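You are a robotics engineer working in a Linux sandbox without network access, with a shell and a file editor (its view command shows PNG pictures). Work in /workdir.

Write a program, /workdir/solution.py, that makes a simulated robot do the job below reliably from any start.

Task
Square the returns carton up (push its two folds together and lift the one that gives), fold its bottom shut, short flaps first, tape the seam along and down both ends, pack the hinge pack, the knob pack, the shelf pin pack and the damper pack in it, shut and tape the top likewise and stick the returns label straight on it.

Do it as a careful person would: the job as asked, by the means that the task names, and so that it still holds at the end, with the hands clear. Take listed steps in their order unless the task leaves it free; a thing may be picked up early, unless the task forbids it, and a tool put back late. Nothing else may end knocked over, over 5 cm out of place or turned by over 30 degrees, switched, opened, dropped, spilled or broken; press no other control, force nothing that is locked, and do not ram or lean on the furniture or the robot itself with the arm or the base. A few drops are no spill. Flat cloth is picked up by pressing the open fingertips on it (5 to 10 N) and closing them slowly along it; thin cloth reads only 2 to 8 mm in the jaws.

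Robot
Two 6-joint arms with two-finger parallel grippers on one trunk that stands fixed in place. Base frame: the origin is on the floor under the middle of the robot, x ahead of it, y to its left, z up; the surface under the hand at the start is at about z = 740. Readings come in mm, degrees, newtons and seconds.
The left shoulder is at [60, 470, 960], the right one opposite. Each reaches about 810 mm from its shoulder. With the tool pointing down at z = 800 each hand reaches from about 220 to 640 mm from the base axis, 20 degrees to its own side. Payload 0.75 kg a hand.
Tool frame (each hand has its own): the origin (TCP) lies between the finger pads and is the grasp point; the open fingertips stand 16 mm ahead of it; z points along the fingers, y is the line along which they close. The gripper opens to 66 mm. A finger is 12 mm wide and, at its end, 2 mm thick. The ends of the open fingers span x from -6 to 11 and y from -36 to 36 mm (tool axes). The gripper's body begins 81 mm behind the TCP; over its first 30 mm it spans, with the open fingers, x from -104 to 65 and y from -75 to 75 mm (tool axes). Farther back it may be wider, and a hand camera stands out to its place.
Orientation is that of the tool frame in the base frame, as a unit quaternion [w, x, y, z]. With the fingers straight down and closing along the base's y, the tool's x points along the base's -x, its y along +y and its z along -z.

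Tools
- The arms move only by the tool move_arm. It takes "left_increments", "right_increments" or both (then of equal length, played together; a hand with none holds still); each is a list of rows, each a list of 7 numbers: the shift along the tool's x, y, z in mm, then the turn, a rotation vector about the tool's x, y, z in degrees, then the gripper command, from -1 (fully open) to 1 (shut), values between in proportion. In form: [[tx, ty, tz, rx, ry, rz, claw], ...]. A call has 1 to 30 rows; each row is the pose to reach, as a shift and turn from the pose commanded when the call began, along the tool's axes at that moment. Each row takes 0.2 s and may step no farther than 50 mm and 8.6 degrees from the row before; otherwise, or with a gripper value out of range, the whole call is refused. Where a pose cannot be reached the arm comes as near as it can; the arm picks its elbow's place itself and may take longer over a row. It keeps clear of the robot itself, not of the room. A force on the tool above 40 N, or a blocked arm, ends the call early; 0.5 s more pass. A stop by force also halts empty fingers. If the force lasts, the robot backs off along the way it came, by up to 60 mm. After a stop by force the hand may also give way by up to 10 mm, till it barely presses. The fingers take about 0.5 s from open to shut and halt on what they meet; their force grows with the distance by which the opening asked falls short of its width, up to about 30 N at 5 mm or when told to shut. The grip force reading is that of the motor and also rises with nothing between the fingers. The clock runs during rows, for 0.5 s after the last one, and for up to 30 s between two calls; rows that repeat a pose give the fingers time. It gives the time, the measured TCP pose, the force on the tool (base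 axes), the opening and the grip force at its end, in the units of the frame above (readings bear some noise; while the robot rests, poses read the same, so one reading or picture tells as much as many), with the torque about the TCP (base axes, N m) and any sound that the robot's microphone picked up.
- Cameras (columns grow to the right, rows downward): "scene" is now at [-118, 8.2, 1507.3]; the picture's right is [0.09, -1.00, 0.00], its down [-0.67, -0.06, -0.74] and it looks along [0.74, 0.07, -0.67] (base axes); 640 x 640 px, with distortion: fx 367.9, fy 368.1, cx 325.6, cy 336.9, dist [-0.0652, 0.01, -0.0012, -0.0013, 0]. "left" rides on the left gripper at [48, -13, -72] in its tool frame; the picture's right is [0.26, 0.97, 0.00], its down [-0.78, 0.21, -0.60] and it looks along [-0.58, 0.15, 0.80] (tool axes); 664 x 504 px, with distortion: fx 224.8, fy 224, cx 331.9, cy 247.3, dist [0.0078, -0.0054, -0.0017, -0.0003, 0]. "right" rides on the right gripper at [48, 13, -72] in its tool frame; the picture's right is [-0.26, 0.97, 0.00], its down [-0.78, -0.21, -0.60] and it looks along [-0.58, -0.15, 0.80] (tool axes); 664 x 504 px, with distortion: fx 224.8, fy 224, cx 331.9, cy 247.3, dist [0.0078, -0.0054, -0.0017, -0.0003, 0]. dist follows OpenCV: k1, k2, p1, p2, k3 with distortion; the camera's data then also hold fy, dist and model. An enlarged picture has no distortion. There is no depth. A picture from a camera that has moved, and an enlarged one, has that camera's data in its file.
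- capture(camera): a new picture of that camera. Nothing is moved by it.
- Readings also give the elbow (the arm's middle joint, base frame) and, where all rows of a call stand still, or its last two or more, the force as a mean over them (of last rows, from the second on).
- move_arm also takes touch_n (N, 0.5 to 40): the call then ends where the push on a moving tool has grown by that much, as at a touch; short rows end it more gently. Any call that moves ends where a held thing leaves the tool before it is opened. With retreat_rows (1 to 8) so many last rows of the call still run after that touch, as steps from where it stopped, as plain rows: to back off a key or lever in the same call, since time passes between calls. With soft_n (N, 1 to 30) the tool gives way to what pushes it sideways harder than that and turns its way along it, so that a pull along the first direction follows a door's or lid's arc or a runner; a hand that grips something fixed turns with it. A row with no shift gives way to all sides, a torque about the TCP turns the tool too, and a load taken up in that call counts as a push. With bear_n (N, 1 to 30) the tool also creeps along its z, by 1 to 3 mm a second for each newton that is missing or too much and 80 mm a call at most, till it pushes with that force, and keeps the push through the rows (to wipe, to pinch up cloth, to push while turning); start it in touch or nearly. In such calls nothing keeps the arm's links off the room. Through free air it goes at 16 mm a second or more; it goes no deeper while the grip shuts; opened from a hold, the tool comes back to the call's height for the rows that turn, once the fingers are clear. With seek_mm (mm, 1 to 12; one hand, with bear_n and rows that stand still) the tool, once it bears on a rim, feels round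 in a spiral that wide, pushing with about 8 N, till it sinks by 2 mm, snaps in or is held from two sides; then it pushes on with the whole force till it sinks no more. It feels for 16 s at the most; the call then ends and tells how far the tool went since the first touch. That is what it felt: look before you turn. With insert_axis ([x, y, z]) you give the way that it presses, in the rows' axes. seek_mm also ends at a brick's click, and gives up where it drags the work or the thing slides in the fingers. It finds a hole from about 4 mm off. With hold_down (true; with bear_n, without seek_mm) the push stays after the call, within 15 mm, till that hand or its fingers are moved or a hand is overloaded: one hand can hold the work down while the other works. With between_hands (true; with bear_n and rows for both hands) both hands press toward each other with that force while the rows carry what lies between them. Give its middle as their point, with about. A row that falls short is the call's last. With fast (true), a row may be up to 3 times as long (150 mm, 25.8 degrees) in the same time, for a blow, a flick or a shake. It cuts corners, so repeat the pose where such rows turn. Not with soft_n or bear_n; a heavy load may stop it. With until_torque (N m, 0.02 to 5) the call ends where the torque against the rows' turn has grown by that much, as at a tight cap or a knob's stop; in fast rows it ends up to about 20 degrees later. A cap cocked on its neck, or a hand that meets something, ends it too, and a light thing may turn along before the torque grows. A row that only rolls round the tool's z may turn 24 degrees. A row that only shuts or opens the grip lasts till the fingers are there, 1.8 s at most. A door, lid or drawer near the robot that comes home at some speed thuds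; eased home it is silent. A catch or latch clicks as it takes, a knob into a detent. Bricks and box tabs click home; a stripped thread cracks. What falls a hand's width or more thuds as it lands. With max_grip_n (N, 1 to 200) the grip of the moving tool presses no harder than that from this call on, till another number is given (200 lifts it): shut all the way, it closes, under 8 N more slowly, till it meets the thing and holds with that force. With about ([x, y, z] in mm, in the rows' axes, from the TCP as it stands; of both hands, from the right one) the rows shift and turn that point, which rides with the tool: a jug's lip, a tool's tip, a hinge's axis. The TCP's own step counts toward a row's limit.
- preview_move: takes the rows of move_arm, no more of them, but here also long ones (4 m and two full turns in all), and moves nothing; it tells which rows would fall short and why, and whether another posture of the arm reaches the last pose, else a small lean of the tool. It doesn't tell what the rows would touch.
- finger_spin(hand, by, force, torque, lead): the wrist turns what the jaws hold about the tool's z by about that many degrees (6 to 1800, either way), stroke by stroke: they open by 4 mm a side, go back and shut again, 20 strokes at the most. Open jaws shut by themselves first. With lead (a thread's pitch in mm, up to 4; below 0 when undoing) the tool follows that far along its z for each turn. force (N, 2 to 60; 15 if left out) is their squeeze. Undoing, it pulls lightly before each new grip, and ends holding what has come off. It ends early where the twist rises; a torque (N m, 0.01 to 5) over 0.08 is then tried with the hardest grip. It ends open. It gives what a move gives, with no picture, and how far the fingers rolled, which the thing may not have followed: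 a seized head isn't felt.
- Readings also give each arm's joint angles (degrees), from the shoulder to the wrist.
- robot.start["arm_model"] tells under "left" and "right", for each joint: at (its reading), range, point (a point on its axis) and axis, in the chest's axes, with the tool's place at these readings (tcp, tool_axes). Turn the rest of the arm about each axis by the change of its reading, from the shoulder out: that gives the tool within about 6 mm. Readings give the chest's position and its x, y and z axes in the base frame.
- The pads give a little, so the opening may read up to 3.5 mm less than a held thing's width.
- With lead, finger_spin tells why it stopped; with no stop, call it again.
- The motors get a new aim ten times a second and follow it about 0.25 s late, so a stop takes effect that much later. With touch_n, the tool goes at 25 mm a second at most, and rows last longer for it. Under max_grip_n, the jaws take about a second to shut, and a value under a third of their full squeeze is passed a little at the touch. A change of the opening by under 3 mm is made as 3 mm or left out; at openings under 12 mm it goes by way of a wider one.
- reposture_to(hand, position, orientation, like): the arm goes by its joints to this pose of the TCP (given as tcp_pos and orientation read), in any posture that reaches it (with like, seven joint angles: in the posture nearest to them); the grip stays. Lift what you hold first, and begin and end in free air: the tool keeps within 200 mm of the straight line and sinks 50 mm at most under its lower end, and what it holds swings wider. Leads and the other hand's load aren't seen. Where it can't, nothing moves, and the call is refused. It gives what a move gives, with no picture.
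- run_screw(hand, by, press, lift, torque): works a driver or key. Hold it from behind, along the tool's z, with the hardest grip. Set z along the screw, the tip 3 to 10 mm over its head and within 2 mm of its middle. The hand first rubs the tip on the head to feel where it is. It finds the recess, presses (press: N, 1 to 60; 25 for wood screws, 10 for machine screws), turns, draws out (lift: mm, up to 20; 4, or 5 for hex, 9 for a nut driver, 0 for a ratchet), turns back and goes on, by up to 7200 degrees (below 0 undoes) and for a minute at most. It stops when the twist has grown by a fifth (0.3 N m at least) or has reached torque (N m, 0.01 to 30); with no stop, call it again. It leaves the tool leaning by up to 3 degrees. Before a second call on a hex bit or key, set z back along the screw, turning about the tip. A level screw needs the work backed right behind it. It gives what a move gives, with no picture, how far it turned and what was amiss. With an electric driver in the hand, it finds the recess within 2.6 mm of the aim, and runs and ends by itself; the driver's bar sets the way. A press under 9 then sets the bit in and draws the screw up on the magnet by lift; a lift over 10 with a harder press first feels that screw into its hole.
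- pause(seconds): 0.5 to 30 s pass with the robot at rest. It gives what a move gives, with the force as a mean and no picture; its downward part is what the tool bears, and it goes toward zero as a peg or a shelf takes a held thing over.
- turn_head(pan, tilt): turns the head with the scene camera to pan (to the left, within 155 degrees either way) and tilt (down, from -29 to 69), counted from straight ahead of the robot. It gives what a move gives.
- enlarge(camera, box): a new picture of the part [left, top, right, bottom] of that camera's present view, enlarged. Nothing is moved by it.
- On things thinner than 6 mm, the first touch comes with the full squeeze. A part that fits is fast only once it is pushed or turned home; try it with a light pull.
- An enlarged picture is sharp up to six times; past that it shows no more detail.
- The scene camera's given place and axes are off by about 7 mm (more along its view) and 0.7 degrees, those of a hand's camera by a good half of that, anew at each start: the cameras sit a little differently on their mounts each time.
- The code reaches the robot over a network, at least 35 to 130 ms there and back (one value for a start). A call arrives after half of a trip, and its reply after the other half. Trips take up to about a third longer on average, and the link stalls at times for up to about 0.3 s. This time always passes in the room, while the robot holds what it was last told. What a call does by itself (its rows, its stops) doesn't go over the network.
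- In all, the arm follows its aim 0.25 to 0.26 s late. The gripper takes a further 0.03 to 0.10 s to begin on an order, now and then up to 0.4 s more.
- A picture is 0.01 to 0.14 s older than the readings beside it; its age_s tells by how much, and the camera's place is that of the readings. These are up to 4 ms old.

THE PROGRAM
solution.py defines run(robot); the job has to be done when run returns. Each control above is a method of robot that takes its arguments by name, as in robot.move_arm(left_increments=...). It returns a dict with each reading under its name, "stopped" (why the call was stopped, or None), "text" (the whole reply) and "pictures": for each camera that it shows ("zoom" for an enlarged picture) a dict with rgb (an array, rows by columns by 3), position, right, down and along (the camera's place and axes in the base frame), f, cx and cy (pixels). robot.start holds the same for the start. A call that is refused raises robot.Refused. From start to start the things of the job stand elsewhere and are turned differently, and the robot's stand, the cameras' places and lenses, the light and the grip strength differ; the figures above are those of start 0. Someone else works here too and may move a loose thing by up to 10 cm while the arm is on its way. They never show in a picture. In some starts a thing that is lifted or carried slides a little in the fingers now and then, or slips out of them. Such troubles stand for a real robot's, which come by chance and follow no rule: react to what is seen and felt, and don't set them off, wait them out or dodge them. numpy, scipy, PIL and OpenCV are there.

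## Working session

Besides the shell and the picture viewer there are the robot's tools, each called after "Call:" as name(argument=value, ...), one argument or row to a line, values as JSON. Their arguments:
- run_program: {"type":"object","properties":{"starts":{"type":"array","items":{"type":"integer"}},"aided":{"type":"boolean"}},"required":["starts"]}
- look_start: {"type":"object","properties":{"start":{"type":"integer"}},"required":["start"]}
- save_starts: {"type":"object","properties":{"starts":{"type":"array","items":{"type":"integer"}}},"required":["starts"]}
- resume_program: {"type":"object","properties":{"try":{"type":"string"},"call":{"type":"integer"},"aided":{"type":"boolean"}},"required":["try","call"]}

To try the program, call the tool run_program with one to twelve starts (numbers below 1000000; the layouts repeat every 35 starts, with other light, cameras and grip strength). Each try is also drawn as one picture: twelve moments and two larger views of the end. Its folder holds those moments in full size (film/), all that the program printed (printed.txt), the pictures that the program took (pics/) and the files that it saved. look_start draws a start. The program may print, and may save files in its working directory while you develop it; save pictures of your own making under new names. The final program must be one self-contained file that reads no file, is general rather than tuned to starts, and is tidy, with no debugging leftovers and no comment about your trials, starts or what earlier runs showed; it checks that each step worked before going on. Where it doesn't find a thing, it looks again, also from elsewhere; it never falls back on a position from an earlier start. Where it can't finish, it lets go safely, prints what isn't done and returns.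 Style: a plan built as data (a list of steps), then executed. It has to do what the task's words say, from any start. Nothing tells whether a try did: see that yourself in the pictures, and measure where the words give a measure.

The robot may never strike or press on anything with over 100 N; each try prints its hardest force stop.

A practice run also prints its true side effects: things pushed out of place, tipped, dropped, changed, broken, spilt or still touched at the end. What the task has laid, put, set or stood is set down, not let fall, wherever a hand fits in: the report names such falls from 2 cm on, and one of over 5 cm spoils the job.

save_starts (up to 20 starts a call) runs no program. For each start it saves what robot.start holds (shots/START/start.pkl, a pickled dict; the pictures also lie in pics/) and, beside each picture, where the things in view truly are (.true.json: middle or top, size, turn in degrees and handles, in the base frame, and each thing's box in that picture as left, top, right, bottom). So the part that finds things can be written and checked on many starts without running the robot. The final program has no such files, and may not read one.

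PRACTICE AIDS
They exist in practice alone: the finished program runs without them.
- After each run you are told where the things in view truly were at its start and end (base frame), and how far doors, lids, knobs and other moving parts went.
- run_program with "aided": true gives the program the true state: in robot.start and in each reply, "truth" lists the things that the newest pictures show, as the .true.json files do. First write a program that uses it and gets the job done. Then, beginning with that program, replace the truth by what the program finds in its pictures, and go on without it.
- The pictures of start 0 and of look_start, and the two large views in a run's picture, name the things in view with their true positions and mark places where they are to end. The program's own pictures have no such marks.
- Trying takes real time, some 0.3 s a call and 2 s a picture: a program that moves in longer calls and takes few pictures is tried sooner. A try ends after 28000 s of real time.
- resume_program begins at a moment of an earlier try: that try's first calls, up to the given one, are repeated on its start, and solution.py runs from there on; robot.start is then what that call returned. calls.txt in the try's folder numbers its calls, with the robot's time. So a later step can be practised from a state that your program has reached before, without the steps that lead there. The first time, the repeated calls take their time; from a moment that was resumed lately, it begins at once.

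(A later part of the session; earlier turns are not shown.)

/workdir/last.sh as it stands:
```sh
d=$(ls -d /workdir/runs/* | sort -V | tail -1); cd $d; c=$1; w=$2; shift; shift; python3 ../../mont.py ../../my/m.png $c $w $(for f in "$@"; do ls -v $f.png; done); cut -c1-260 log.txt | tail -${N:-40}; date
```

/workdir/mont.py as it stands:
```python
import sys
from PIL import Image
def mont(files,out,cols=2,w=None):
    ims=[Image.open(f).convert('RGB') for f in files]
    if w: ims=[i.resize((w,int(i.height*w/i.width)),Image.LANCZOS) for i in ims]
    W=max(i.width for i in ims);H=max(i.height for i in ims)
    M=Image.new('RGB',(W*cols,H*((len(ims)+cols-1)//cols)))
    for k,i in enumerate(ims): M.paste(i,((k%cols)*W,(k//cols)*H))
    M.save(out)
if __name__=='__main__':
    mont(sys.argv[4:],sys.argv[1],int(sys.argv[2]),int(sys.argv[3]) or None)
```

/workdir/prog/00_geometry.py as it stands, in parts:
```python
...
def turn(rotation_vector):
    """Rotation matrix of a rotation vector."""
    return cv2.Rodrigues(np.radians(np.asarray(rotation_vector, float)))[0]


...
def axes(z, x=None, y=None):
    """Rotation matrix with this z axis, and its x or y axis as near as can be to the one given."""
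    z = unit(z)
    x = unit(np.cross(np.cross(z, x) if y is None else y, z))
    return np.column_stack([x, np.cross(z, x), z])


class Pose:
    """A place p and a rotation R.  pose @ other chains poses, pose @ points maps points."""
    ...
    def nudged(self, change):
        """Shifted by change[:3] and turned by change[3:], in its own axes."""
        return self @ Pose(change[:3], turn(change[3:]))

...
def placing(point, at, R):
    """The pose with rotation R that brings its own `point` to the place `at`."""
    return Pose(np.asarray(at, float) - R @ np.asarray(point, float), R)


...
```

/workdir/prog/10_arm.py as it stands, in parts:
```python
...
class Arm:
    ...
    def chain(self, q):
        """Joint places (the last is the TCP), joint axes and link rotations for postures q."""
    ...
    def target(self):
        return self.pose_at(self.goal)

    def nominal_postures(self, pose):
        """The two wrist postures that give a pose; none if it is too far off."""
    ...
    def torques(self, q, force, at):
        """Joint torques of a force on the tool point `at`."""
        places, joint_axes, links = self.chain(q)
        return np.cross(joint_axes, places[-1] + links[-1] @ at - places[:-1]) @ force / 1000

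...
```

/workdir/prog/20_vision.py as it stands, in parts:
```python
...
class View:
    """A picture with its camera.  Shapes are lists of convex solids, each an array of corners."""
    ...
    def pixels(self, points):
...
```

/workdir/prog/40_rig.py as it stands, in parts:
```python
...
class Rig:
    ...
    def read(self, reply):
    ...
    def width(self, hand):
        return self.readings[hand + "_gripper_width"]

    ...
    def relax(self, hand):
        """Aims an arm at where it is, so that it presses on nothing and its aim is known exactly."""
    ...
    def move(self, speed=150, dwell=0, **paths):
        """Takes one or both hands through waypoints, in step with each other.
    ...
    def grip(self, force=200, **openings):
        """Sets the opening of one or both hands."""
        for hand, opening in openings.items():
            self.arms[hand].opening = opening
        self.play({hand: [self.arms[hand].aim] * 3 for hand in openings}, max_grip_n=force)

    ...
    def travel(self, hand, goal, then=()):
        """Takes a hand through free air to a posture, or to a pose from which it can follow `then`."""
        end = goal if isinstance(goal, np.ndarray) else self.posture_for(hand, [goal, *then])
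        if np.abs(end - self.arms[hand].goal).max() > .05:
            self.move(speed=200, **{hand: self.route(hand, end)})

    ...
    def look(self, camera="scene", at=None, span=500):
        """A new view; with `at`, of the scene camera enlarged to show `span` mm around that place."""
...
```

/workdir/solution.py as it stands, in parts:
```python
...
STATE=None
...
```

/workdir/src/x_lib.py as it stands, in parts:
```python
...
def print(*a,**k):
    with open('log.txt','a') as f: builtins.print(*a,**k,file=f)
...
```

View /workdir/start0/pics/000_scene.png

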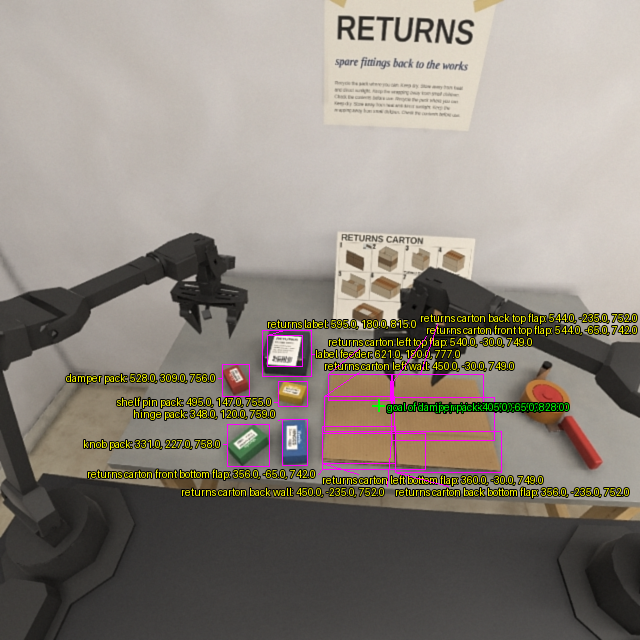

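```bash
cd /workdir && python3 mont.py my/m.png 2 640 runs/003_start0/leaf.png runs/003_start0/gun.png runs/004_start0/gz0.png runs/004_start0/gz2.png; cat src/x_lib.py | head -150; cat start0/pics/000_scene.true.json 2>/dev/null | head -c 300; python3 - <<'E'
import json
t=json.load(open('/workdir/shots/0/pics/'+[f for f in __import__('os').listdir('/workdir/shots/0/pics') if 'scene' in f and 'true' in f][0]))
print(type(t)); 
for x in (t if isinstance(t,list) else t.get('things',t)): print(x)
E
```

```text
import numpy as np, json, pickle, time
from PIL import Image
from scipy.spatial.transform import Rotation as Rot, Slerp
import builtins
def print(*a,**k):
    with open('log.txt','a') as f: builtins.print(*a,**k,file=f)
def V(*a): return np.array(a,float)
def unit(v): v=np.asarray(v,float); return v/np.linalg.norm(v)
def rot(axis,deg): return Rot.from_rotvec(unit(axis)*np.radians(deg)).as_matrix()
def q2m(q): return Rot.from_quat([q[1],q[2],q[3],q[0]]).as_matrix()
def m2q(R): q=Rot.from_matrix(R).as_quat(); return [float(q[3]),float(q[0]),float(q[1]),float(q[2])]
def rv(R): return np.degrees(Rot.from_matrix(R).as_rotvec())
def frame(z,y=None,x=None):
    z=unit(z)
    if y is not None:
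        y=unit(np.asarray(y,float)-z*np.dot(y,z)); return np.column_stack([np.cross(y,z),y,z])
    x=unit(np.asarray(x,float)-z*np.dot(x,z)); return np.column_stack([x,np.cross(z,x),z])
DOWN=frame([0,0,-1],[0,1,0])
X,Y,Z=np.eye(3)
class Bot:
    def __init__(s,robot,state=None):
        s.r=robot; s.last=robot.start; s.n=0; s.log=[]
        s.cmd={h:s.pose(h) for h in('left','right')}; s.claw={'left':-1,'right':-1}
        if state:
            s.cmd={h:(np.array(p),np.array(R)) for h,(p,R) in state['cmd'].items()}; s.claw=state['claw']; s.n=state['n']
    def pose(s,h): return np.array(s.last[h+'_tcp_pos'],float),q2m(s.last[h+'_orientation'])
    def call(s,name,**k):
        r=getattr(s.r,name)(**k); s.n+=1
        if 'left_tcp_pos' in r: s.last=r
        return r
    def note(s,r):
        with open('state.jsonl','a') as f: f.write(json.dumps(dict(n=s.n,cmd={h:(p.tolist(),R.tolist()) for h,(p,R) in s.cmd.items()},claw=s.claw,
            r={k:v for k,v in r.items() if k not in('pictures','text','arm_model')}),default=lambda o:o.tolist())+'\n')
    def go(s,left=None,right=None,v=30,w=8,hold=0,claw={},quiet=False,**k):
        paths={h:(p if isinstance(p,list) else [p]) for h,p in(('left',left),('right',right)) if p is not None}
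        for h in claw:
            s.claw[h]=claw[h]
        m=max([len(p) for p in paths.values()]+[1])
        for h in claw: paths.setdefault(h,[s.cmd[h]]*m)
        seq={h:[] for h in paths}; prev={h:s.cmd[h] for h in paths}
        for i in range(m):
            tg={h:paths[h][min(i,len(paths[h])-1)] for h in paths}
            tg={h:(np.array(t[0],float),prev[h][1] if t[1] is None else t[1]) for h,t in tg.items()}
            n=int(np.ceil(max([max(np.linalg.norm(tg[h][0]-prev[h][0])/v,np.linalg.norm(rv(prev[h][1].T@tg[h][1]))/w) for h in paths]+[1])-1e-6))
            for h in paths:
                d=rv(prev[h][1].T@tg[h][1])
                for j in range(1,n+1): seq[h].append((prev[h][0]+(tg[h][0]-prev[h][0])*j/n,prev[h][1]@Rot.from_rotvec(np.radians(d*j/n)).as_matrix()))
            prev=tg
        for h in seq: seq[h]+=[seq[h][-1]]*hold
        N=len(next(iter(seq.values())))
        for a in range(0,N,30):
            args={}
            for h in seq:
                p0,R0=s.cmd[h]
                args[h+'_increments']=[[*map(float,R0.T@(p-p0)),*map(float,rv(R0.T@R)),float(s.claw[h])] for p,R in seq[h][a:a+30]]
            r=s.call('move_arm',**args,**k)
            for h in seq: s.cmd[h]=seq[h][a:a+30][-1] if not r['stopped'] else s.pose(h)
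            s.note(r)
            extra=[l for l in r['text'].split('\n') if not l.startswith(('t:','left_','right_','chest','head pan','right joints','left joints','stops so far'))]
            if not quiet or extra:
                print(f'#{s.n} t={r["t"]}',*[f'{h[0]} at {s.pose(h)[0]} err {np.round(s.pose(h)[0]-s.cmd[h][0],1)} {np.round(rv(s.pose(h)[1]@s.cmd[h][1].T),1)} F {r[h+"_ft_force"]} w {r[h+"_gripper_width"]};' for h in seq],*extra)
            if r['stopped']: break
        return r
    def pic(s,cam,name=None,box=None):
        r=s.call('enlarge',camera=cam,box=[int(b) for b in box]) if box is not None else s.call('capture',camera=cam)
        p=r['pictures']['zoom' if box is not None else cam]; s.note(r); s.truth={t['name']:t for t in r.get('truth',[])}
        if name:
            Image.fromarray(p['rgb']).save(name+'.png'); pickle.dump((p,{k:v for k,v in s.last.items() if k!='pictures'},s.truth),open(name+'.pkl','wb'))
        return p
    def zoom(s,name,P,size):
        c=s.scene; d=np.array(P,float)-c['position']; z=d@c['along']; u=c['cx']+c['f']*(d@c['right'])/z; v=c['cy']+c['f']*(d@c['down'])/z; h=min(size*c['f']/z/2,319)
        u=np.clip(u,h,640-h); v=np.clip(v,h,640-h)
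        return s.pic('scene',name,[u-h,v-h,u+h,v+h])
    def tr(s):
        T={t['name']:t for t in s.last.get('truth',[])}
        print('   T',*[f"{''.join(w[0] for w in k.split()[2:])}={t['now']}" for k,t in T.items() if 'now' in t and abs(t['now'])>.5],*[f"{k} {t['centre']} yaw {t['yaw']} tilt {t['tilt']}" for k,t in T.items() if k in('returns carton','red tape gun')],sep='; ')
    def sync(s,h,p,R,like=None):
        k={} if like is None else dict(like=[float(v) for v in np.insert(like,2,0)])
        r=s.call('reposture_to',hand=h,position=[float(v) for v in p],orientation=m2q(R),**k); s.cmd[h]=(np.array(p,float),R); s.note(r)
        print(f'#{s.n} t={r["t"]} sync {h} err',np.round(s.pose(h)[0]-p,1),np.round(rv(s.pose(h)[1]@R.T),1),r[h+'_joint angles'],r['stopped'])
SIDE={'left':-1,'right':1}
LIM=np.array([[-175,175],[-104,70],[2,178],[-175,175],[-105,126],[-175,175]])
def fk(h,q,full=False):
    s=SIDE[h]; p=V(60,-470*s,960); R=np.eye(3); P=[];A=[];Rs=[]
    for a,ax,d in zip(q,(s*Z,Y,Y,s*Z,Y,s*Z),((0,0,0),(59.55,0,300),(0,0,200),(0,0,100),(0,0,104.7),(0,0,95.1))):
        P.append(p);A.append(R@ax); R=R@rot(ax,a); p=p+R@V(*d); Rs.append(R)
    return (p,R,np.array(P),np.array(A),Rs) if full else (p,R)
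def ik(h,p,R,near=None):
    s=SIDE[h]; w=np.array(p,float)-199.8*R[:,2]-V(60,-470*s,960); a=np.hypot(59.55,300); b=300; d=np.linalg.norm(w)
    if d>a+b-0.5: return None
    q0=np.degrees(np.arctan2(w[1],w[0])); off=np.degrees(np.arctan2(59.55,300))
    q1=np.degrees(np.arctan2(np.hypot(w[0],w[1]),w[2])-np.arccos((a*a+d*d-b*b)/(2*a*d)))-off
    q2=180-np.degrees(np.arccos((a*a+b*b-d*d)/(2*a*b)))+off
    M=(rot(Z,q0)@rot(Y,q1+q2)).T@R
    e=V(np.arctan2(M[1,2],M[0,2]),np.arccos(np.clip(M[2,2],-1,1)),np.arctan2(M[2,1],-M[2,0]))*180/np.pi
    wrap=lambda x:(x+180)%360-180
    S=[V(s*q0,q1,q2,s*e[0],e[1],s*e[2]),V(s*q0,q1,q2,s*wrap(e[0]+180),-e[1],s*wrap(e[2]+180))]
    return S[0] if near is None else min(S,key=lambda q:np.abs(wrap(q-near)).sum())

def tip(P,R,y=0,z=16,x=0): return (np.array(P,float)-R@V(x,y,z),R)
FLIP=rot(Z,180)
def inlim(q,m=4): return q is not None and np.all(q>LIM[:,0]+m) and np.all(q<LIM[:,1]-m)
def jline(h,q0,q1,v=45,w=8):
    n=1
    while True:
        P=[fk(h,q) for q in np.linspace(q0,q1,n+1)]
        if all(np.linalg.norm(a[0]-b[0])<v and np.linalg.norm(rv(a[1].T@b[1]))<w for a,b in zip(P,P[1:])): return P[1:]
        n+=1
def qnow(b,h): return np.delete(b.last[h+'_joint angles'],2)
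def qcmd(b,h): return ik(h,*b.cmd[h],qnow(b,h))
def gravity(h,q):
    p,R,P,A,Rs=fk(h,q,True)
    M=[(1,P[1]+Rs[1]@V(21,0,226),.79),(2,P[2]+Rs[2]@V(0,0,106),.32),(3,P[3]+Rs[3]@V(0,0,51),.41),(4,P[4]+Rs[4]@V(0,0,47),.115),(5,p-R@V(12,0,110),.6)]
    return np.array([sum(np.cross((c-P[j])/1000,V(0,0,-9.81*m))@A[j] for k,c,m in M if k>=j) for j in range(6)])
<class 'dict'>
{'name': 'returns carton', 'centre': [450.0, -65.0, 742.0], 'size': [240.0, 101.0, 4.0], 'yaw': -90.0, 'tilt': 0, 'foot_top_z': [740.0, 743.0]}
{'name': 'hinge pack', 'centre': [348.0, 120.0, 759.0], 'size': [95.0, 55.0, 38.0], 'yaw': -171.0, 'tilt': 0, 'foot_top_z': [740.0, 778.0], 'box': [282, 419, 307, 465]}
{'name': 'returns carton inside', 'top': [405.0, -65.0, 828.0], 'size': [228.0, 158.0], 'yaw': -90.0}
{'name': 'knob pack', 'centre': [331.0, 227.0, 758.0], 'size': [80.0, 50.0, 36.0], 'yaw': 142.0, 'tilt': 0, 'foot_top_z': [740.0, 776.0], 'box': [227, 424, 269, 466]}
{'name': 'shelf pin pack', 'centre': [495.0, 147.0, 755.0], 'size': [65.0, 45.0, 30.0], 'yaw': -100.0, 'tilt': 0, 'foot_top_z': [740.0, 770.0], 'box': [278, 381, 307, 406]}
{'name': 'damper pack', 'centre': [528.0, 309.0, 756.0], 'size': [75.0, 45.0, 32.0], 'yaw': 36.0, 'tilt': 0, 'foot_top_z': [740.0, 772.0], 'box': [222, 364, 249, 396]}
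{'name': 'returns label', 'centre': [595.0, 180.0, 815.0], 'size': [76.0, 114.0, 0.0], 'yaw': -90.0, 'tilt': 0, 'foot_top_z': [814.0, 816.0], 'box': [267, 335, 302, 366]}
{'name': 'returns carton front bottom flap', 'centre': [356.0, -65.0, 742.0], 'handles': [[321.0, -26.0, 742.0]], 'moves': 'turns', 'axis': [0.0, 1.0, 0.0], 'pivot': [399.0, -65.0, 742.0], 'now': 0.0, 'shut_open': [90.0, 0.0], 'box': [322, 433, 425, 469]}
{'name': 'returns carton left bottom flap', 'centre': [360.0, -30.0, 749.0], 'handles': [[325.0, -57.0, 750.0]], 'moves': 'turns', 'axis': [0.0, -1.0, 0.03], 'pivot': [403.0, -30.0, 749.0], 'now': 0.0, 'shut_open': [90.0, 0.0], 'box': [322, 426, 395, 463]}
{'name': 'returns carton back bottom flap', 'centre': [356.0, -235.0, 752.0], 'handles': [[321.0, -274.0, 752.0]], 'moves': 'turns', 'axis': [0.0, -1.0, 0.0], 'pivot': [399.0, -235.0, 752.0], 'now': 0.0, 'shut_open': [90.0, 0.0], 'box': [395, 431, 501, 472]}
{'name': 'label feeder', 'centre': [621.0, 180.0, 777.0], 'size': [120.0, 118.0, 75.0], 'yaw': -90.0, 'tilt': 0, 'foot_top_z': [740.0, 815.0], 'box': [262, 330, 311, 376]}
{'name': 'returns carton left wall', 'centre': [450.0, -30.0, 749.0], 'moves': 'turns', 'axis': [-1.0, 0.0, 0.0], 'pivot': [450.0, -115.0, 750.0], 'now': 2.0, 'shut_open': [90.0, 0.0], 'box': [324, 396, 394, 431]}
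{'name': 'returns carton back wall', 'centre': [450.0, -235.0, 752.0], 'moves': 'turns', 'axis': [-1.0, 0.0, 0.0], 'pivot': [450.0, -355.0, 750.0], 'now': 178.0, 'shut_open': [90.0, 0.0], 'box': [391, 397, 494, 440]}
{'name': 'returns carton left top flap', 'centre': [540.0, -30.0, 749.0], 'handles': [[575.0, -30.0, 749.0]], 'moves': 'turns', 'axis': [0.0, 1.0, -0.03], 'pivot': [497.0, -30.0, 749.0], 'now': 0.0, 'shut_open': [90.0, 0.0], 'box': [328, 374, 391, 400]}
{'name': 'returns carton front top flap', 'centre': [544.0, -65.0, 742.0], 'handles': [[579.0, -65.0, 742.0]], 'moves': 'turns', 'axis': [0.0, -1.0, 0.0], 'pivot': [501.0, -65.0, 742.0], 'now': 0.0, 'shut_open': [90.0, 0.0], 'box': [390, 381, 393, 400]}
{'name': 'returns carton back top flap', 'centre': [544.0, -235.0, 752.0], 'handles': [[579.0, -235.0, 752.0]], 'moves': 'turns', 'axis': [0.0, 1.0, 0.0], 'pivot': [501.0, -235.0, 752.0], 'now': 0.0, 'shut_open': [90.0, 0.0], 'box': [392, 374, 483, 405]}
```

View /workdir/my/m.png

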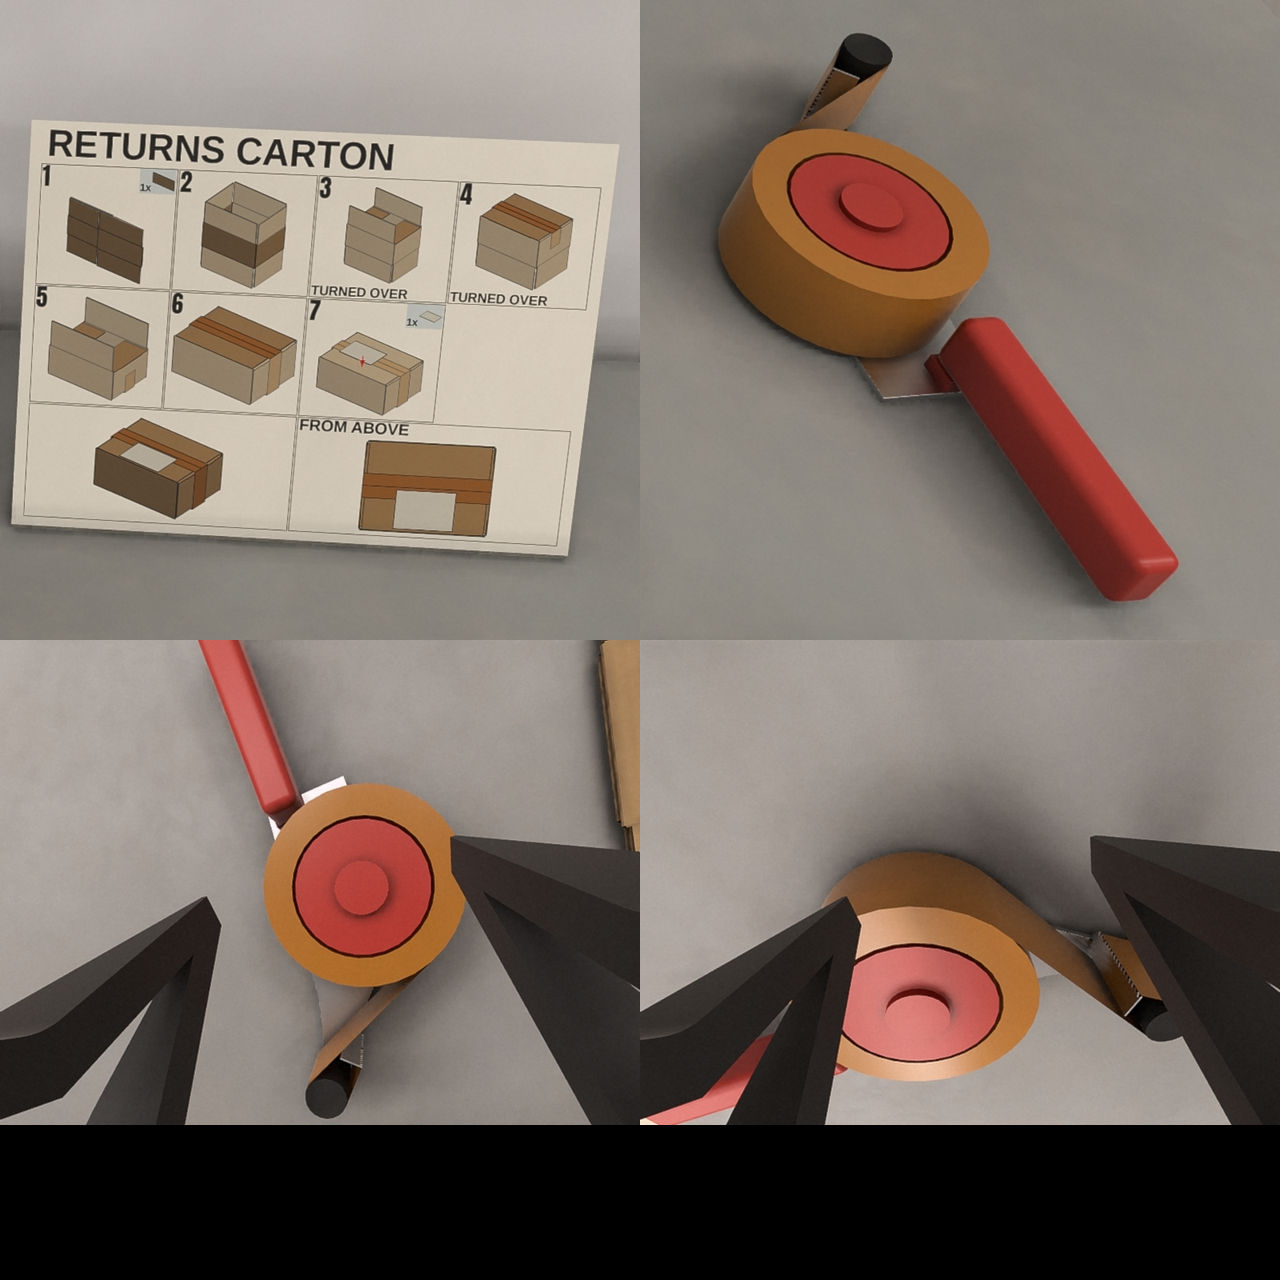

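```bash
cd /workdir && mkdir -p dev && cat > dev/harness.py <<'E'

# ======================================================= development harness
import base64, builtins, json, os, pickle, sys, time, traceback, types, zlib
from PIL import Image
np.set_printoptions(precision=1, suppress=True, linewidth=220)
_mod = types.ModuleType('sol'); sys.modules['sol'] = _mod
for _n, _c in list(globals().items()):
    if isinstance(_c, type) and _c.__module__ == Pose.__module__ and _n != 'Pose':
        _c.__module__ = 'sol'; setattr(_mod, _n, _c)
Pose.__module__ = 'sol'; _mod.Pose = Pose
Rig.__getstate__ = lambda s: {k: v for k, v in s.__dict__.items() if k != 'robot'}
View.__getstate__ = lambda s: {**{k: v for k, v in s.__dict__.items() if k in ('told', 'pose', 'lens', 'distortion', 'balance')}, 'value': np.zeros((len(s.value), 0))}
def log(*a):
    with open('log.txt', 'a') as f: builtins.print(*a, file=f)
class Spy:
    def __init__(s, robot, n=0):
        s.robot, s.n, s.start, s.Refused, s.t = robot, n, robot.start, robot.Refused, robot.start.get('t', 0)
        s.truth = {t['name']: t for t in robot.start.get('truth', [])}; s.picture = None; s.keep = False
    def __getattr__(s, name):
        def call(**k):
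            s.n += 1
            try: r = getattr(s.robot, name)(**k)
            except s.robot.Refused as e:
                log(f'#{s.n} REFUSED {name}: {str(e)[:200]}'); raise
            s.t = r.get('t', s.t)
            if 'truth' in r: s.truth = {t['name']: t for t in r['truth']}
            extra = [l for l in r['text'].split('\n') if l.strip() and not l.startswith(('t:', 'left_', 'right_', 'chest', 'head pan', 'right joints', 'left joints', 'stops so far'))]
            if extra and name not in ('capture', 'enlarge', 'turn_head'): log(f'#{s.n} {name}:', *[e[:200] for e in extra])
            for p in (r.get('pictures') or {}).values(): s.picture = p
            with open('calls.pkl', 'ab') as f: pickle.dump((s.n, name, k, {a: b for a, b in r.items() if a != 'pictures' or s.keep}), f)
            return r
        return call
def true_carton(T):
    """pose (z toward the carton's top) and corner angle"""
    g = lambda n: T.get('returns carton' + n)
    pts = {}
    for w, d in (('front', (0, -1)), ('back', (0, 1)), ('left', (-1, 0)), ('right', (1, 0))):
        for e, u in (('top', 1), ('bottom', -1)):
            if g(f' {w} {e} flap'): pts[(d[0] * 121.8, d[1] * 86.8, u * (50.5 if d[1] else 46.9))] = g(f' {w} {e} flap')['pivot']
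        t = g('' if w == 'front' else f' {w} wall')
        if t: pts[(d[0] * 121.8, d[1] * 86.8, 0)] = t['centre']
    if len(pts) < 4: return None
    A = np.array(list(pts)) * (-1, 1, 1); B = np.array(list(pts.values()), float)
    R = Rotation.align_vectors(B - B.mean(0), A - A.mean(0))[0].as_matrix()
    return Pose(B.mean(0) - R @ A.mean(0), R)
def tr(*names):
    T = SPY.truth
    log('    T', *[f"{''.join(w[:2] if w in('back',) else w[0] for w in k.split()[2:4])}={t['now']:.0f}" for k, t in sorted(T.items(), key=lambda kv: kv[0].split()[::-1]) if 'now' in t and abs(t['now']) > .5],
        *[f"| {k.split()[-2][:3]}{k.split()[-1][:3]} {np.array(t['centre']).astype(int)} y{t['yaw']:.0f} t{t['tilt']:.0f}" for k, t in T.items() if k in ('returns carton',) + names])
def st(note='', hands=HANDS):
    out = []
    for h in ([hands] if isinstance(hands, str) else hands):
        a = RIG.arms[h]
        out.append(f"{h[0]} {a.pose.p.round().astype(int)} e{(a.pose.p - a.target.p)} q{np.round(a.joints - a.goal, 1)} F{np.round(RIG.readings[h + '_ft_force']).astype(int)} w{RIG.width(h)}")
    log(f'#{SPY.n} t{SPY.t:.0f} {note}:', ' ; '.join(out))
def pic(name, at=None, span=500, camera='scene'):
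    if at is not None and RIG.overview is None: RIG.look()
    v = RIG.look(camera, None if at is None else np.array(at, float), span)
    Image.fromarray(v.rgb).save(name + '.png'); pickle.dump((SPY.picture, v.pose, RIG.arms, SPY.truth), open(name + '.pkl', 'wb'))
    return v
def mark(name):
    os.makedirs('marks', exist_ok=True); pickle.dump((SPY.n, JOB), open(f'mark_{name}.pkl', 'wb')); log(f'== mark {name} #{SPY.n} t{SPY.t:.0f}')
KNOWN = {'left': [.45, .4, -.35, -3.0, .45, -1.5, 0, -2, 1.7, .2, 0, -.45], 'right': [.4, -.35, .3, -1.9, 1.6, -1.3, 5.5, 1, -1.7, -.2, -.1, .4]}
def run(robot):
    global SPY, JOB, RIG
    if STATE:
        n, JOB = pickle.loads(zlib.decompress(base64.b64decode(STATE))); SPY = Spy(robot, n); JOB.rig.robot = SPY; JOB.rig.read(robot.start)
    else:
        SPY = Spy(robot); JOB = Job(SPY)
    RIG = JOB.rig
    try: experiment(JOB, RIG)
    except Exception:
        log(traceback.format_exc()[-1500:])
        try: pic('fail'); tr()
        except Exception: pass
E
cat > build.py <<'E'
"""build.py            -> final solution
   build.py EXP [RUN[:start] MARK] -> development solution"""
import sys,glob,base64,zlib,pickletools
src='\n\n'.join(open(f).read() for f in sorted(glob.glob('/workdir/prog/*.py')))
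if len(sys.argv)>1:
    state=None
    if len(sys.argv)>2:
        r=sys.argv[2].split(':'); d=glob.glob(f'/workdir/runs/{int(r[0]):03d}_start'+(r[1] if len(r)>1 else '*'))[0]
        raw=open(f'{d}/mark_{sys.argv[3]}.pkl','rb').read(); state=base64.b64encode(zlib.compress(raw))
        print('try',d.split('/')[-1],'call',next(a for o,a,_ in pickletools.genops(raw) if o.name.startswith('BININT')))
    src+=open('/workdir/dev/harness.py').read()+f'\nSTATE={state!r}\n'+''.join(open(f'/workdir/dev/{e}.py').read() for e in sys.argv[1].split('+'))
compile(src,'solution.py','exec')
open('/workdir/solution.py','w').write(src)
E
cat > lab.py <<'E'
import glob as _g
for _f in sorted(_g.glob('/workdir/prog/*.py'))+['/workdir/dev/harness.py']: exec(compile(open(_f).read(),_f,'exec'))
log=print
def rd(n): return _g.glob(f'/workdir/runs/{n:03d}_*')[0] if isinstance(n,int) else f'/workdir/runs/{n[0]:03d}_start{n[1]}'
def ld(n,name): return pickle.load(open(f'{rd(n)}/{name}.pkl','rb'))
def calls(n):
    out=[]
    with open(rd(n)+'/calls.pkl','rb') as f:
        while True:
            try: out.append(pickle.load(f))
            except EOFError: return out
def ldview(n,name):
    p,pose,arms,T=ld(n,name); v=View(p); v.pose=pose; return v,arms,T
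def sheet(ims,cols,w=None,out='/workdir/my/m.png'):
    if w: ims=[cv2.resize(i,(w,int(i.shape[0]*w/i.shape[1])),interpolation=cv2.INTER_AREA) for i in ims]
    W=max(i.shape[1] for i in ims);H=max(i.shape[0] for i in ims)
    M=np.zeros((H*((len(ims)+cols-1)//cols),W*cols,3),np.uint8)
    for k,i in enumerate(ims): M[(k//cols)*H:(k//cols)*H+i.shape[0],(k%cols)*W:(k%cols)*W+i.shape[1]]=i
    Image.fromarray(M).save(out)
def sketch(im,view,shape,col=(0,255,0)):
    for solid in shape:
        cv2.polylines(im,[cv2.convexHull(np.round(np.clip(view.pixels(solid),-5000,5000)*8).astype(np.int32))],True,col,1,cv2.LINE_AA,3)
    return im
E
cat > prog/50_job.py <<'E'
# ------------------------------------------------------------------- the job

class Job:
    """The robot and what is known of the things on the table."""

    def __init__(self, robot):
        self.rig = Rig(robot)
        self.places = {}
E
cat runs/005_start0/calls.txt | head -8; cat runs/005_start0/printed.txt | tail -5
```

```text
1 1.1 s reposture_to
2 2.4 s reposture_to
3 4.6 s move_arm
4 6.7 s move_arm
5 6.7 s enlarge
6 7.1 s capture
7 7.5 s capture
8 9.2 s move_arm
   T; right wall=16.7; back wall=163.3; right bottom flap=-0.0; left wall=16.7; back bottom flap=0.0; right top flap=-0.0; back top flap=0.0; left bottom flap=0.0; left top flap=0.1; returns carton [459.0, -48.0, 772.0] yaw -91.0 tilt 15
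#23 t=28.2 r at [ 449.4 -270.5  874.9] err [-0.6  1.4  2.3] [-0.4 -1.   0.7] F [1.8, 0.5, 0.8] w 66.0; stops so far: 1, the hardest at 43 N
   T; right wall=16.2; back wall=163.8; left wall=16.2; right bottom flap=-0.0; right top flap=-0.0; back bottom flap=0.0; left bottom flap=0.0; back top flap=0.0; left top flap=0.1; returns carton [459.0, -49.0, 767.0] yaw -91.0 tilt 12
#24 t=29.7 r at [ 449.7 -288.8  856.6] err [-0.3  1.4  2.4] [-0.4 -1.1  0.8] F [0.5, 0.5, 0.8] w 66.0; stops so far: 1, the hardest at 43 N
   T; right wall=16.2; back wall=163.8; left wall=16.2; right bottom flap=-0.0; right top flap=-0.0; back bottom flap=0.0; left bottom flap=0.0; left top flap=0.1; back top flap=0.0; returns carton [459.0, -50.0, 759.0] yaw -91.0 tilt 8
```

```bash
cd /workdir && cat > dev/c0.py <<'E'
DOWN = axes(-Z, y=Y)
def begin(job, rig):
    for h in HANDS:
        rig.arms[h].error = np.array(KNOWN[h]); rig.relax(h)
    st('relaxed')
    rig.move(speed=250, left=REST, right=REST); st('rest')
    rig.call('turn_head', pan=-10, tilt=52); pic('start')
    g = SPY.truth['red tape gun']; job.places['tape gun'] = Pose(g['centre'], turn(g['yaw'] * Z)) @ Pose((142, -51.5, 0))
E
cat > dev/g1.py <<'E'
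def experiment(job, rig):
    begin(job, rig)
    rig.grip(right=0, left=0)
    for name,P,R in (('down',vec(330,-420,740),DOWN),('lean',vec(620,-430,740),axes((1,0,-1),y=Y)),('side',vec(560,-390,740),axes((0,1,-1),x=Z))):
        p = placing(TIP, P, R)
        rig.travel('right', p + 120 * Z, [p]); rig.move(right=p + 10 * Z); st(name, 'right')
        for d in (0, 6, 14, 24, 14, 6, -10):
            try: rig.move(speed=60, dwell=2, right=p - d * Z); st(f'{name} {d}', 'right')
            except Trouble as e: log(e); break
        rig.move(right=p + 120 * Z)
    gun = job.places['tape gun']; hold = Pose((-182, 33.3, -7), np.diag([-1., 1, -1]))
    p = gun @ hold
    rig.grip(right=44); rig.travel('right', p + 80 * Z, [p]); rig.move(speed=80, dwell=1, right=p); st('at gun', 'right')
    mark('atgun')
    pic('a0', gun @ ROLL_AT, 400); pic('h0', camera='right')
    rig.grip(right=0); st('gripped', 'right')
    rig.move(speed=60, dwell=3, right=p + 100 * Z); st('lifted', 'right'); pic('a1', gun @ ROLL_AT + 100 * Z, 400); tr('red tape gun'); pic('h1', camera='right')
    mark('lifted')
    up = Pose((470, -230, 800), axes((-cos(50), -sin(50), 0), x=-Z))
    rig.move(right=p + 250 * Z); rig.move(right=up @ hold); st('upright', 'right'); pic('a2', up @ ROLL_AT, 450); tr('red tape gun'); pic('h2', camera='right')
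    log(rig.right.pose @ hold.inverse @ vec(-142, 51.5, 0), SPY.truth['red tape gun'])
    mark('upright')
E
python3 build.py c0+g1
```

```text
(no output)
```

Call:
run_program(
  starts=[0],
  aided=true,
)

```text
start 0: the program ran to its end; ended at 41 s after 24 calls; force stops 3, the hardest at 51 N; side effects: returns gun is still touched; picture: runs/008_start0/film.png
truly, at the start (base frame, mm): returns carton middle [450.0, -65.0, 742.0], turned -90.0 degrees; hinge pack middle [348.0, 120.0, 759.0], turned -171.0 degrees; returns carton inside top [405.0, -65.0, 828.0], turned -90.0 degrees; knob pack middle [331.0, 227.0, 758.0], turned 142.0 degrees; shelf pin pack middle [495.0, 147.0, 755.0], turned -100.0 degrees; damper pack middle [528.0, 309.0, 756.0], turned 36.0 degrees; returns label middle [595.0, 180.0, 815.0], turned -90.0 degrees; returns carton front bottom flap middle [356.0, -65.0, 742.0], turned to 0.0 degrees (shut 90.0, open 0.0); returns carton left bottom flap middle [360.0, -30.0, 749.0], turned to 0.0 degrees (shut 90.0, open 0.0); returns carton back bottom flap middle [356.0, -235.0, 752.0], turned to 0.0 degrees (shut 90.0, open 0.0); label feeder middle [621.0, 180.0, 777.0], turned -90.0 degrees; returns carton left wall middle [450.0, -30.0, 749.0], turned to 2.0 degrees (shut 90.0, open 0.0); returns carton back wall middle [450.0, -235.0, 752.0], turned to 178.0 degrees (shut 90.0, open 0.0); returns carton left top flap middle [540.0, -30.0, 749.0], turned to 0.0 degrees (shut 90.0, open 0.0); returns carton front top flap middle [544.0, -65.0, 742.0], turned to 0.0 degrees (shut 90.0, open 0.0); returns carton back top flap middle [544.0, -235.0, 752.0], turned to 0.0 degrees (shut 90.0, open 0.0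)
truly, at the end (base frame, mm): returns carton middle [450.0, -65.0, 742.0], turned -90.0 degrees; hinge pack middle [348.0, 120.0, 759.0], turned -171.0 degrees; returns carton inside top [405.0, -65.0, 828.0], turned -90.0 degrees; knob pack middle [331.0, 227.0, 758.0], turned 142.0 degrees; shelf pin pack middle [495.0, 147.0, 755.0], turned -100.0 degrees; damper pack middle [528.0, 309.0, 756.0], turned 36.0 degrees; returns label middle [595.0, 180.0, 815.0], turned -90.0 degrees; red tape gun middle [474.0, -526.0, 769.0], turned 10.0 degrees; returns carton right top flap middle [540.0, -270.0, 745.0], turned to -0.0 degrees (shut 90.0, open 0.0); returns carton back top flap middle [544.0, -235.0, 752.0], turned to 0.0 degrees (shut 90.0, open 0.0); returns carton right wall middle [450.0, -270.0, 745.0], turned to 2.0 degrees (shut 90.0, open 0.0); returns carton back wall middle [450.0, -235.0, 752.0], turned to 178.0 degrees (shut 90.0, open 0.0); returns carton right bottom flap middle [360.0, -270.0, 745.0], turned to -0.0 degrees (shut 90.0, open 0.0); returns carton back bottom flap middle [356.0, -235.0, 752.0], turned to 0.0 degrees (shut 90.0, open 0.0); returns carton front top flap middle [544.0, -65.0, 742.0], turned to 0.0 degrees (shut 90.0, open 0.0); returns carton left top flap middle [540.0, -30.0, 749.0], turned to 0.0 degrees (shut 90.0, open 0.0)
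truly, parts that move: returns carton front bottom flap turns from 90 (shut) to 0 (open) degrees: 0 at the start, 0 to 0 on the way, 0 at the end; returns carton left bottom flap turns from 90 (shut) to 0 (open) degrees: 0 at the start, 0 to 0 on the way, 0 at the end; returns carton back bottom flap turns from 90 (shut) to 0 (open) degrees: 0 at the start, 0 to 0 on the way, 0 at the end; returns carton left wall turns from 90 (shut) to 0 (open) degrees: 2 at the start, 2 to 2 on the way, 2 at the end; returns carton back wall turns from 90 (shut) to 0 (open) degrees: 178 at the start, 178 to 178 on the way, 178 at the end; returns carton left top flap turns from 90 (shut) to 0 (open) degrees: 0 at the start, 0 to 0 on the way, 0 at the end; returns carton front top flap turns from 90 (shut) to 0 (open) degrees: 0 at the start, 0 to 0 on the way, 0 at the end; returns carton back top flap turns from 90 (shut) to 0 (open) degrees: 0 at the start, 0 to 0 on the way, 0 at the end
```

```bash
cd /workdir && N=60 ./last.sh 3 430 a0 a1 a2 h0 h1 h2 2>&1 || N=60 bash last.sh 3 430 a0 a1 a2 h0 h1 h2
```

```text
bash: line 79: ./last.sh: Permission denied
#2 t2 relaxed: l [465 301 993] e[-0.8  0.4  0. ] q[-0.   0.  -0.   0.1  0.3 -0. ] F[-4  2 -3] w66.0 ; r [ 337 -113 1016] e[0. 0. 0.] q[0. 0. 0. 0. 0. 0.] F[1 2 1] w66.0
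#3 t5 rest: l [ 371  474 1124] e[0.8 1.  1.6] q[-0.3  0.3 -0.6  0.2  0.5 -0.1] F[5 0 2] w66.0 ; r [ 369 -470 1120] e[1.1 0.5 1.7] q[ 0.1  0.3 -0.6 -0.   0.4  0.2] F[ 5 -1  2] w66.0
#8 t13 down: r [ 333 -417  767] e[-0.   2.9  1.4] q[ 0.4 -0.3  0.1  0.5  0.   0. ] F[1 0 1] w0.0
#9 t14 down 0: r [ 333 -418  757] e[-0.1  2.3  1.2] q[ 0.3 -0.3  0.   0.5  0.1 -0.4] F[0 0 3] w0.0
#10 t16 down 6: r [ 333 -418  755] e[0.3 1.8 5.9] q[ 0.2 -1.3  0.1  0.6  1.  -0.6] F[-6 -2 28] w0.0
#11 move_arm: stopped in row 3 (right hand): the force on the tool passed its limit at 51 N (the readings are from after the stop); the commanded pose is now the measured one
a move ended early (stopped in row 3 (right hand): the force on the tool passed its limit at 51 N (the readings are from after the stop); the commanded pose is now the measured one)
#15 t25 lean: r [ 610 -433  762] e[-1.  -2.7 -0.8] q[-0.2 -0.   0.1  0.9 -0.2 -0.8] F[-2  1  3] w0.0
#16 t27 lean 0: r [ 612 -432  759] e[ 1.2 -1.9  5.5] q[-0.2 -0.7  0.2 -0.2 -0.1 -0. ] F[-19  -1  19] w0.3
#17 t28 lean 6: r [ 614 -431  758] e[ 3.  -1.  11.4] q[-0.1 -1.3  0.3 -0.2  0.1  0.2] F[-24  -1  25] w0.3
#18 move_arm: stopped in row 3 (right hand): the force on the tool passed its limit at 44 N (the readings are from after the stop); the commanded pose is now the measured one
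a move ended early (stopped in row 3 (right hand): the force on the tool passed its limit at 44 N (the readings are from after the stop); the commanded pose is now the measured one)
#22 move_arm: stopped in row 6 (right hand): the force on the tool passed its limit at 40 N (the readings are from after the stop); the commanded pose is now the measured one
Traceback (most recent call last):
  File "solution.py", line 840, in run
    try: experiment(JOB, RIG)
         ~~~~~~~~~~^^^^^^^^^^
  File "solution.py", line 860, in experiment
    rig.travel('right', p + 120 * Z, [p]); rig.move(right=p + 10 * Z); st(name, 'right')
                                           ~~~~~~~~^^^^^^^^^^^^^^^^^^
  File "solution.py", line 637, in move
    self.play({hand: aims + aims[-1:] * dwell * (k == calls - 1) for hand, aims in rows.items()})
    ~~~~~~~~~^^^^^^^^^^^^^^^^^^^^^^^^^^^^^^^^^^^^^^^^^^^^^^^^^^^^^^^^^^^^^^^^^^^^^^^^^^^^^^^^^^^^
  File "solution.py", line 614, in play
    raise Trouble(f"a move ended early ({reason})")
sol.Trouble: a move ended early (stopped in row 6 (right hand): the force on the tool passed its limit at 40 N (the readings are from after the stop); the commanded pose is now the measured one)

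    T baw=178 lw=2 | retcar [450 -65 742] y-90 t0
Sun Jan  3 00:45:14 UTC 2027ls: cannot access 'a0.png': No such file or directory
ls: cannot access 'a1.png': No such file or directory
ls: cannot access 'a2.png': No such file or directory
ls: cannot access 'h0.png': No such file or directory
ls: cannot access 'h1.png': No such file or directory
ls: cannot access 'h2.png': No such file or directory
Traceback (most recent call last):
  File "/workdir/runs/008_start0/../../mont.py", line 11, in <module>
    mont(sys.argv[4:],sys.argv[1],int(sys.argv[2]),int(sys.argv[3]) or None)
    ~~~~^^^^^^^^^^^^^^^^^^^^^^^^^^^^^^^^^^^^^^^^^^^^^^^^^^^^^^^^^^^^^^^^^^^^
  File "/workdir/runs/008_start0/../../mont.py", line 6, in mont
    W=max(i.width for i in ims);H=max(i.height for i in ims)
ValueError: max() iterable argument is empty
```

View /workdir/my/m.png

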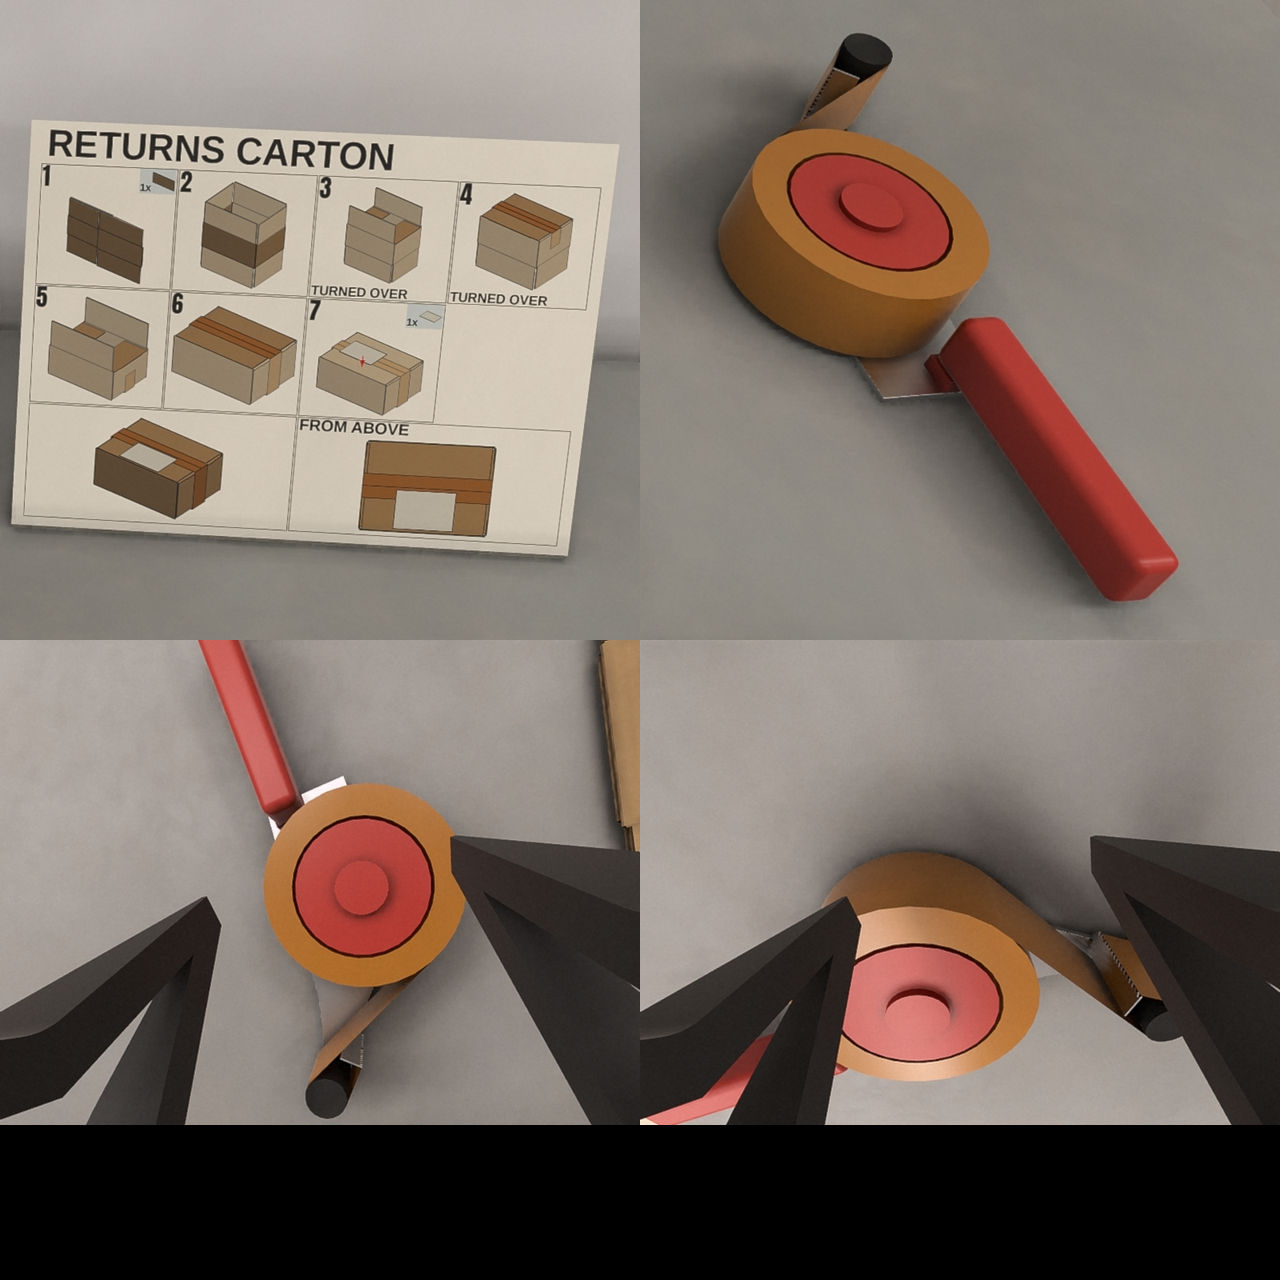

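```bash
cd /workdir && cat > last.sh <<'E'
d=$(ls -d /workdir/runs/* | sort -V | tail -1); [ -n "$R" ] && d=$(ls -d /workdir/runs/$R); cd $d; c=$1; w=$2; shift; shift; rm -f ../../my/m.png
F=$(for f in "$@" fail; do ls -v $f.png 2>/dev/null; done); [ -n "$F" ] && python3 ../../mont.py ../../my/m.png $c $w $F; grep -v '^ *[~^]*$' log.txt | cut -c1-${W:-230} | tail -${N:-40}; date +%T
E
chmod +x last.sh; cat > /tmp/s.py <<'E'
exec(open('/workdir/lab.py').read())
np.set_printoptions(precision=2)
a=Arm('right'); prev=None
for n,name,k,r in calls(8):
    if 'right_tcp_pos' not in r: continue
    if name=='reposture_to' and k['hand']=='right': cmd=Pose(k['position'],Rotation.from_quat(np.roll(k['orientation'],-1)).as_matrix())
    if 'right_increments' in k: cmd=cmd.nudged(k['right_increments'][-1][:6])
    if n<7 or r['stopped']: continue
    q=np.delete(r['right_joint angles'],2); aim=min(a.nominal_postures(cmd),key=lambda p:abs(p-q).sum())
    pl,ax,_=a.chain(q); tau=a.torques(q,np.array(r['right_ft_force']),np.zeros(3))+ax@r['right_ft_torque']
    print(n,q.round(),'dq',q-aim,'tau',tau)
E
python3 /tmp/s.py
```

```text
7 [ 10.  -4. 132.   2.  50.  12.] dq [-0.11  0.06  0.08 -0.4  -0.09  0.1 ] tau [-0.03 -0.75 -1.07 -0.03 -0.15 -0.01]
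8 [ 10.  15. 138.   3.  26.  11.] dq [ 0.31 -0.15 -0.01  0.4   0.2   0.06] tau [-0.18 -0.43 -0.5  -0.02 -0.09  0.02]
9 [ 10.  17. 138.   3.  24.  11.] dq [ 0.2  -0.15 -0.03  0.36  0.31 -0.36] tau [-0.06 -0.73 -0.34 -0.05  0.08 -0.03]
10 [ 10.  18. 138.   3.  23.  10.] dq [-0.01 -1.12  0.04  0.54  1.16 -0.61] tau [-0.08 -5.94 -0.09 -0.03  1.57 -0.02]
12 [ 10.  18. 138.   3.  23.  11.] dq [-0.    0.78  0.15  0.24  0.07 -0.29] tau [-0.14 -0.61 -0.42 -0.13  0.04 -0.06]
13 [ 10.  -4. 133.   2.  50.  12.] dq [ 0.43  1.08  1.12 -0.24 -0.45  0.4 ] tau [-0.07  0.85  0.63  0.02 -0.16  0.03]
14 [  5.  24. 106. -33.   5.  40.] dq [ 0.24  0.08  1.09  2.03  0.6  -2.02] tau [-0.36 -0.69  0.69  0.05  0.42  0.04]
15 [   4.   40.  106. -157.    9.  165.] dq [-0.16  0.22  0.67  1.03 -0.46 -0.97] tau [ 0.35 -1.19 -0.02  0.04 -0.04  0.06]
16 [   4.   41.  106. -160.   10.  168.] dq [-0.17 -0.44  0.73 -0.01 -0.39 -0.27] tau [-0.15 -6.14  2.15  0.09 -0.35  0.01]
17 [   5.   41.  106. -161.   11.  169.] dq [-0.08 -1.09  0.88 -0.07 -0.15  0.07] tau [ 0.07 -8.29  2.27  0.11 -0.22  0.04]
19 [   5.   41.  105. -163.   12.  170.] dq [ 0.09  1.11  0.27  0.45 -0.1  -0.52] tau [-0.23  0.64  0.02  0.06 -0.1   0.05]
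20 [  5.  24. 106. -36.   5.  42.] dq [ 0.2   1.8   0.89 -0.74  0.09  0.54] tau [-0.2   1.4   0.6  -0.04  0.14 -0.04]
21 [-10.  40.  79.  48.  74.  65.] dq [ 0.    0.26  1.07 -0.38 -0.43 -0.43] tau [ 1.41  0.6   1.85 -0.43  1.17 -0.01]
23 [-10.  49.  77.  51.  68.  64.] dq [-0.    1.2   0.39 -0.16 -0.06 -0.06] tau [-0.43 -1.72 -1.04 -0.25 -0.26 -0.04]
```

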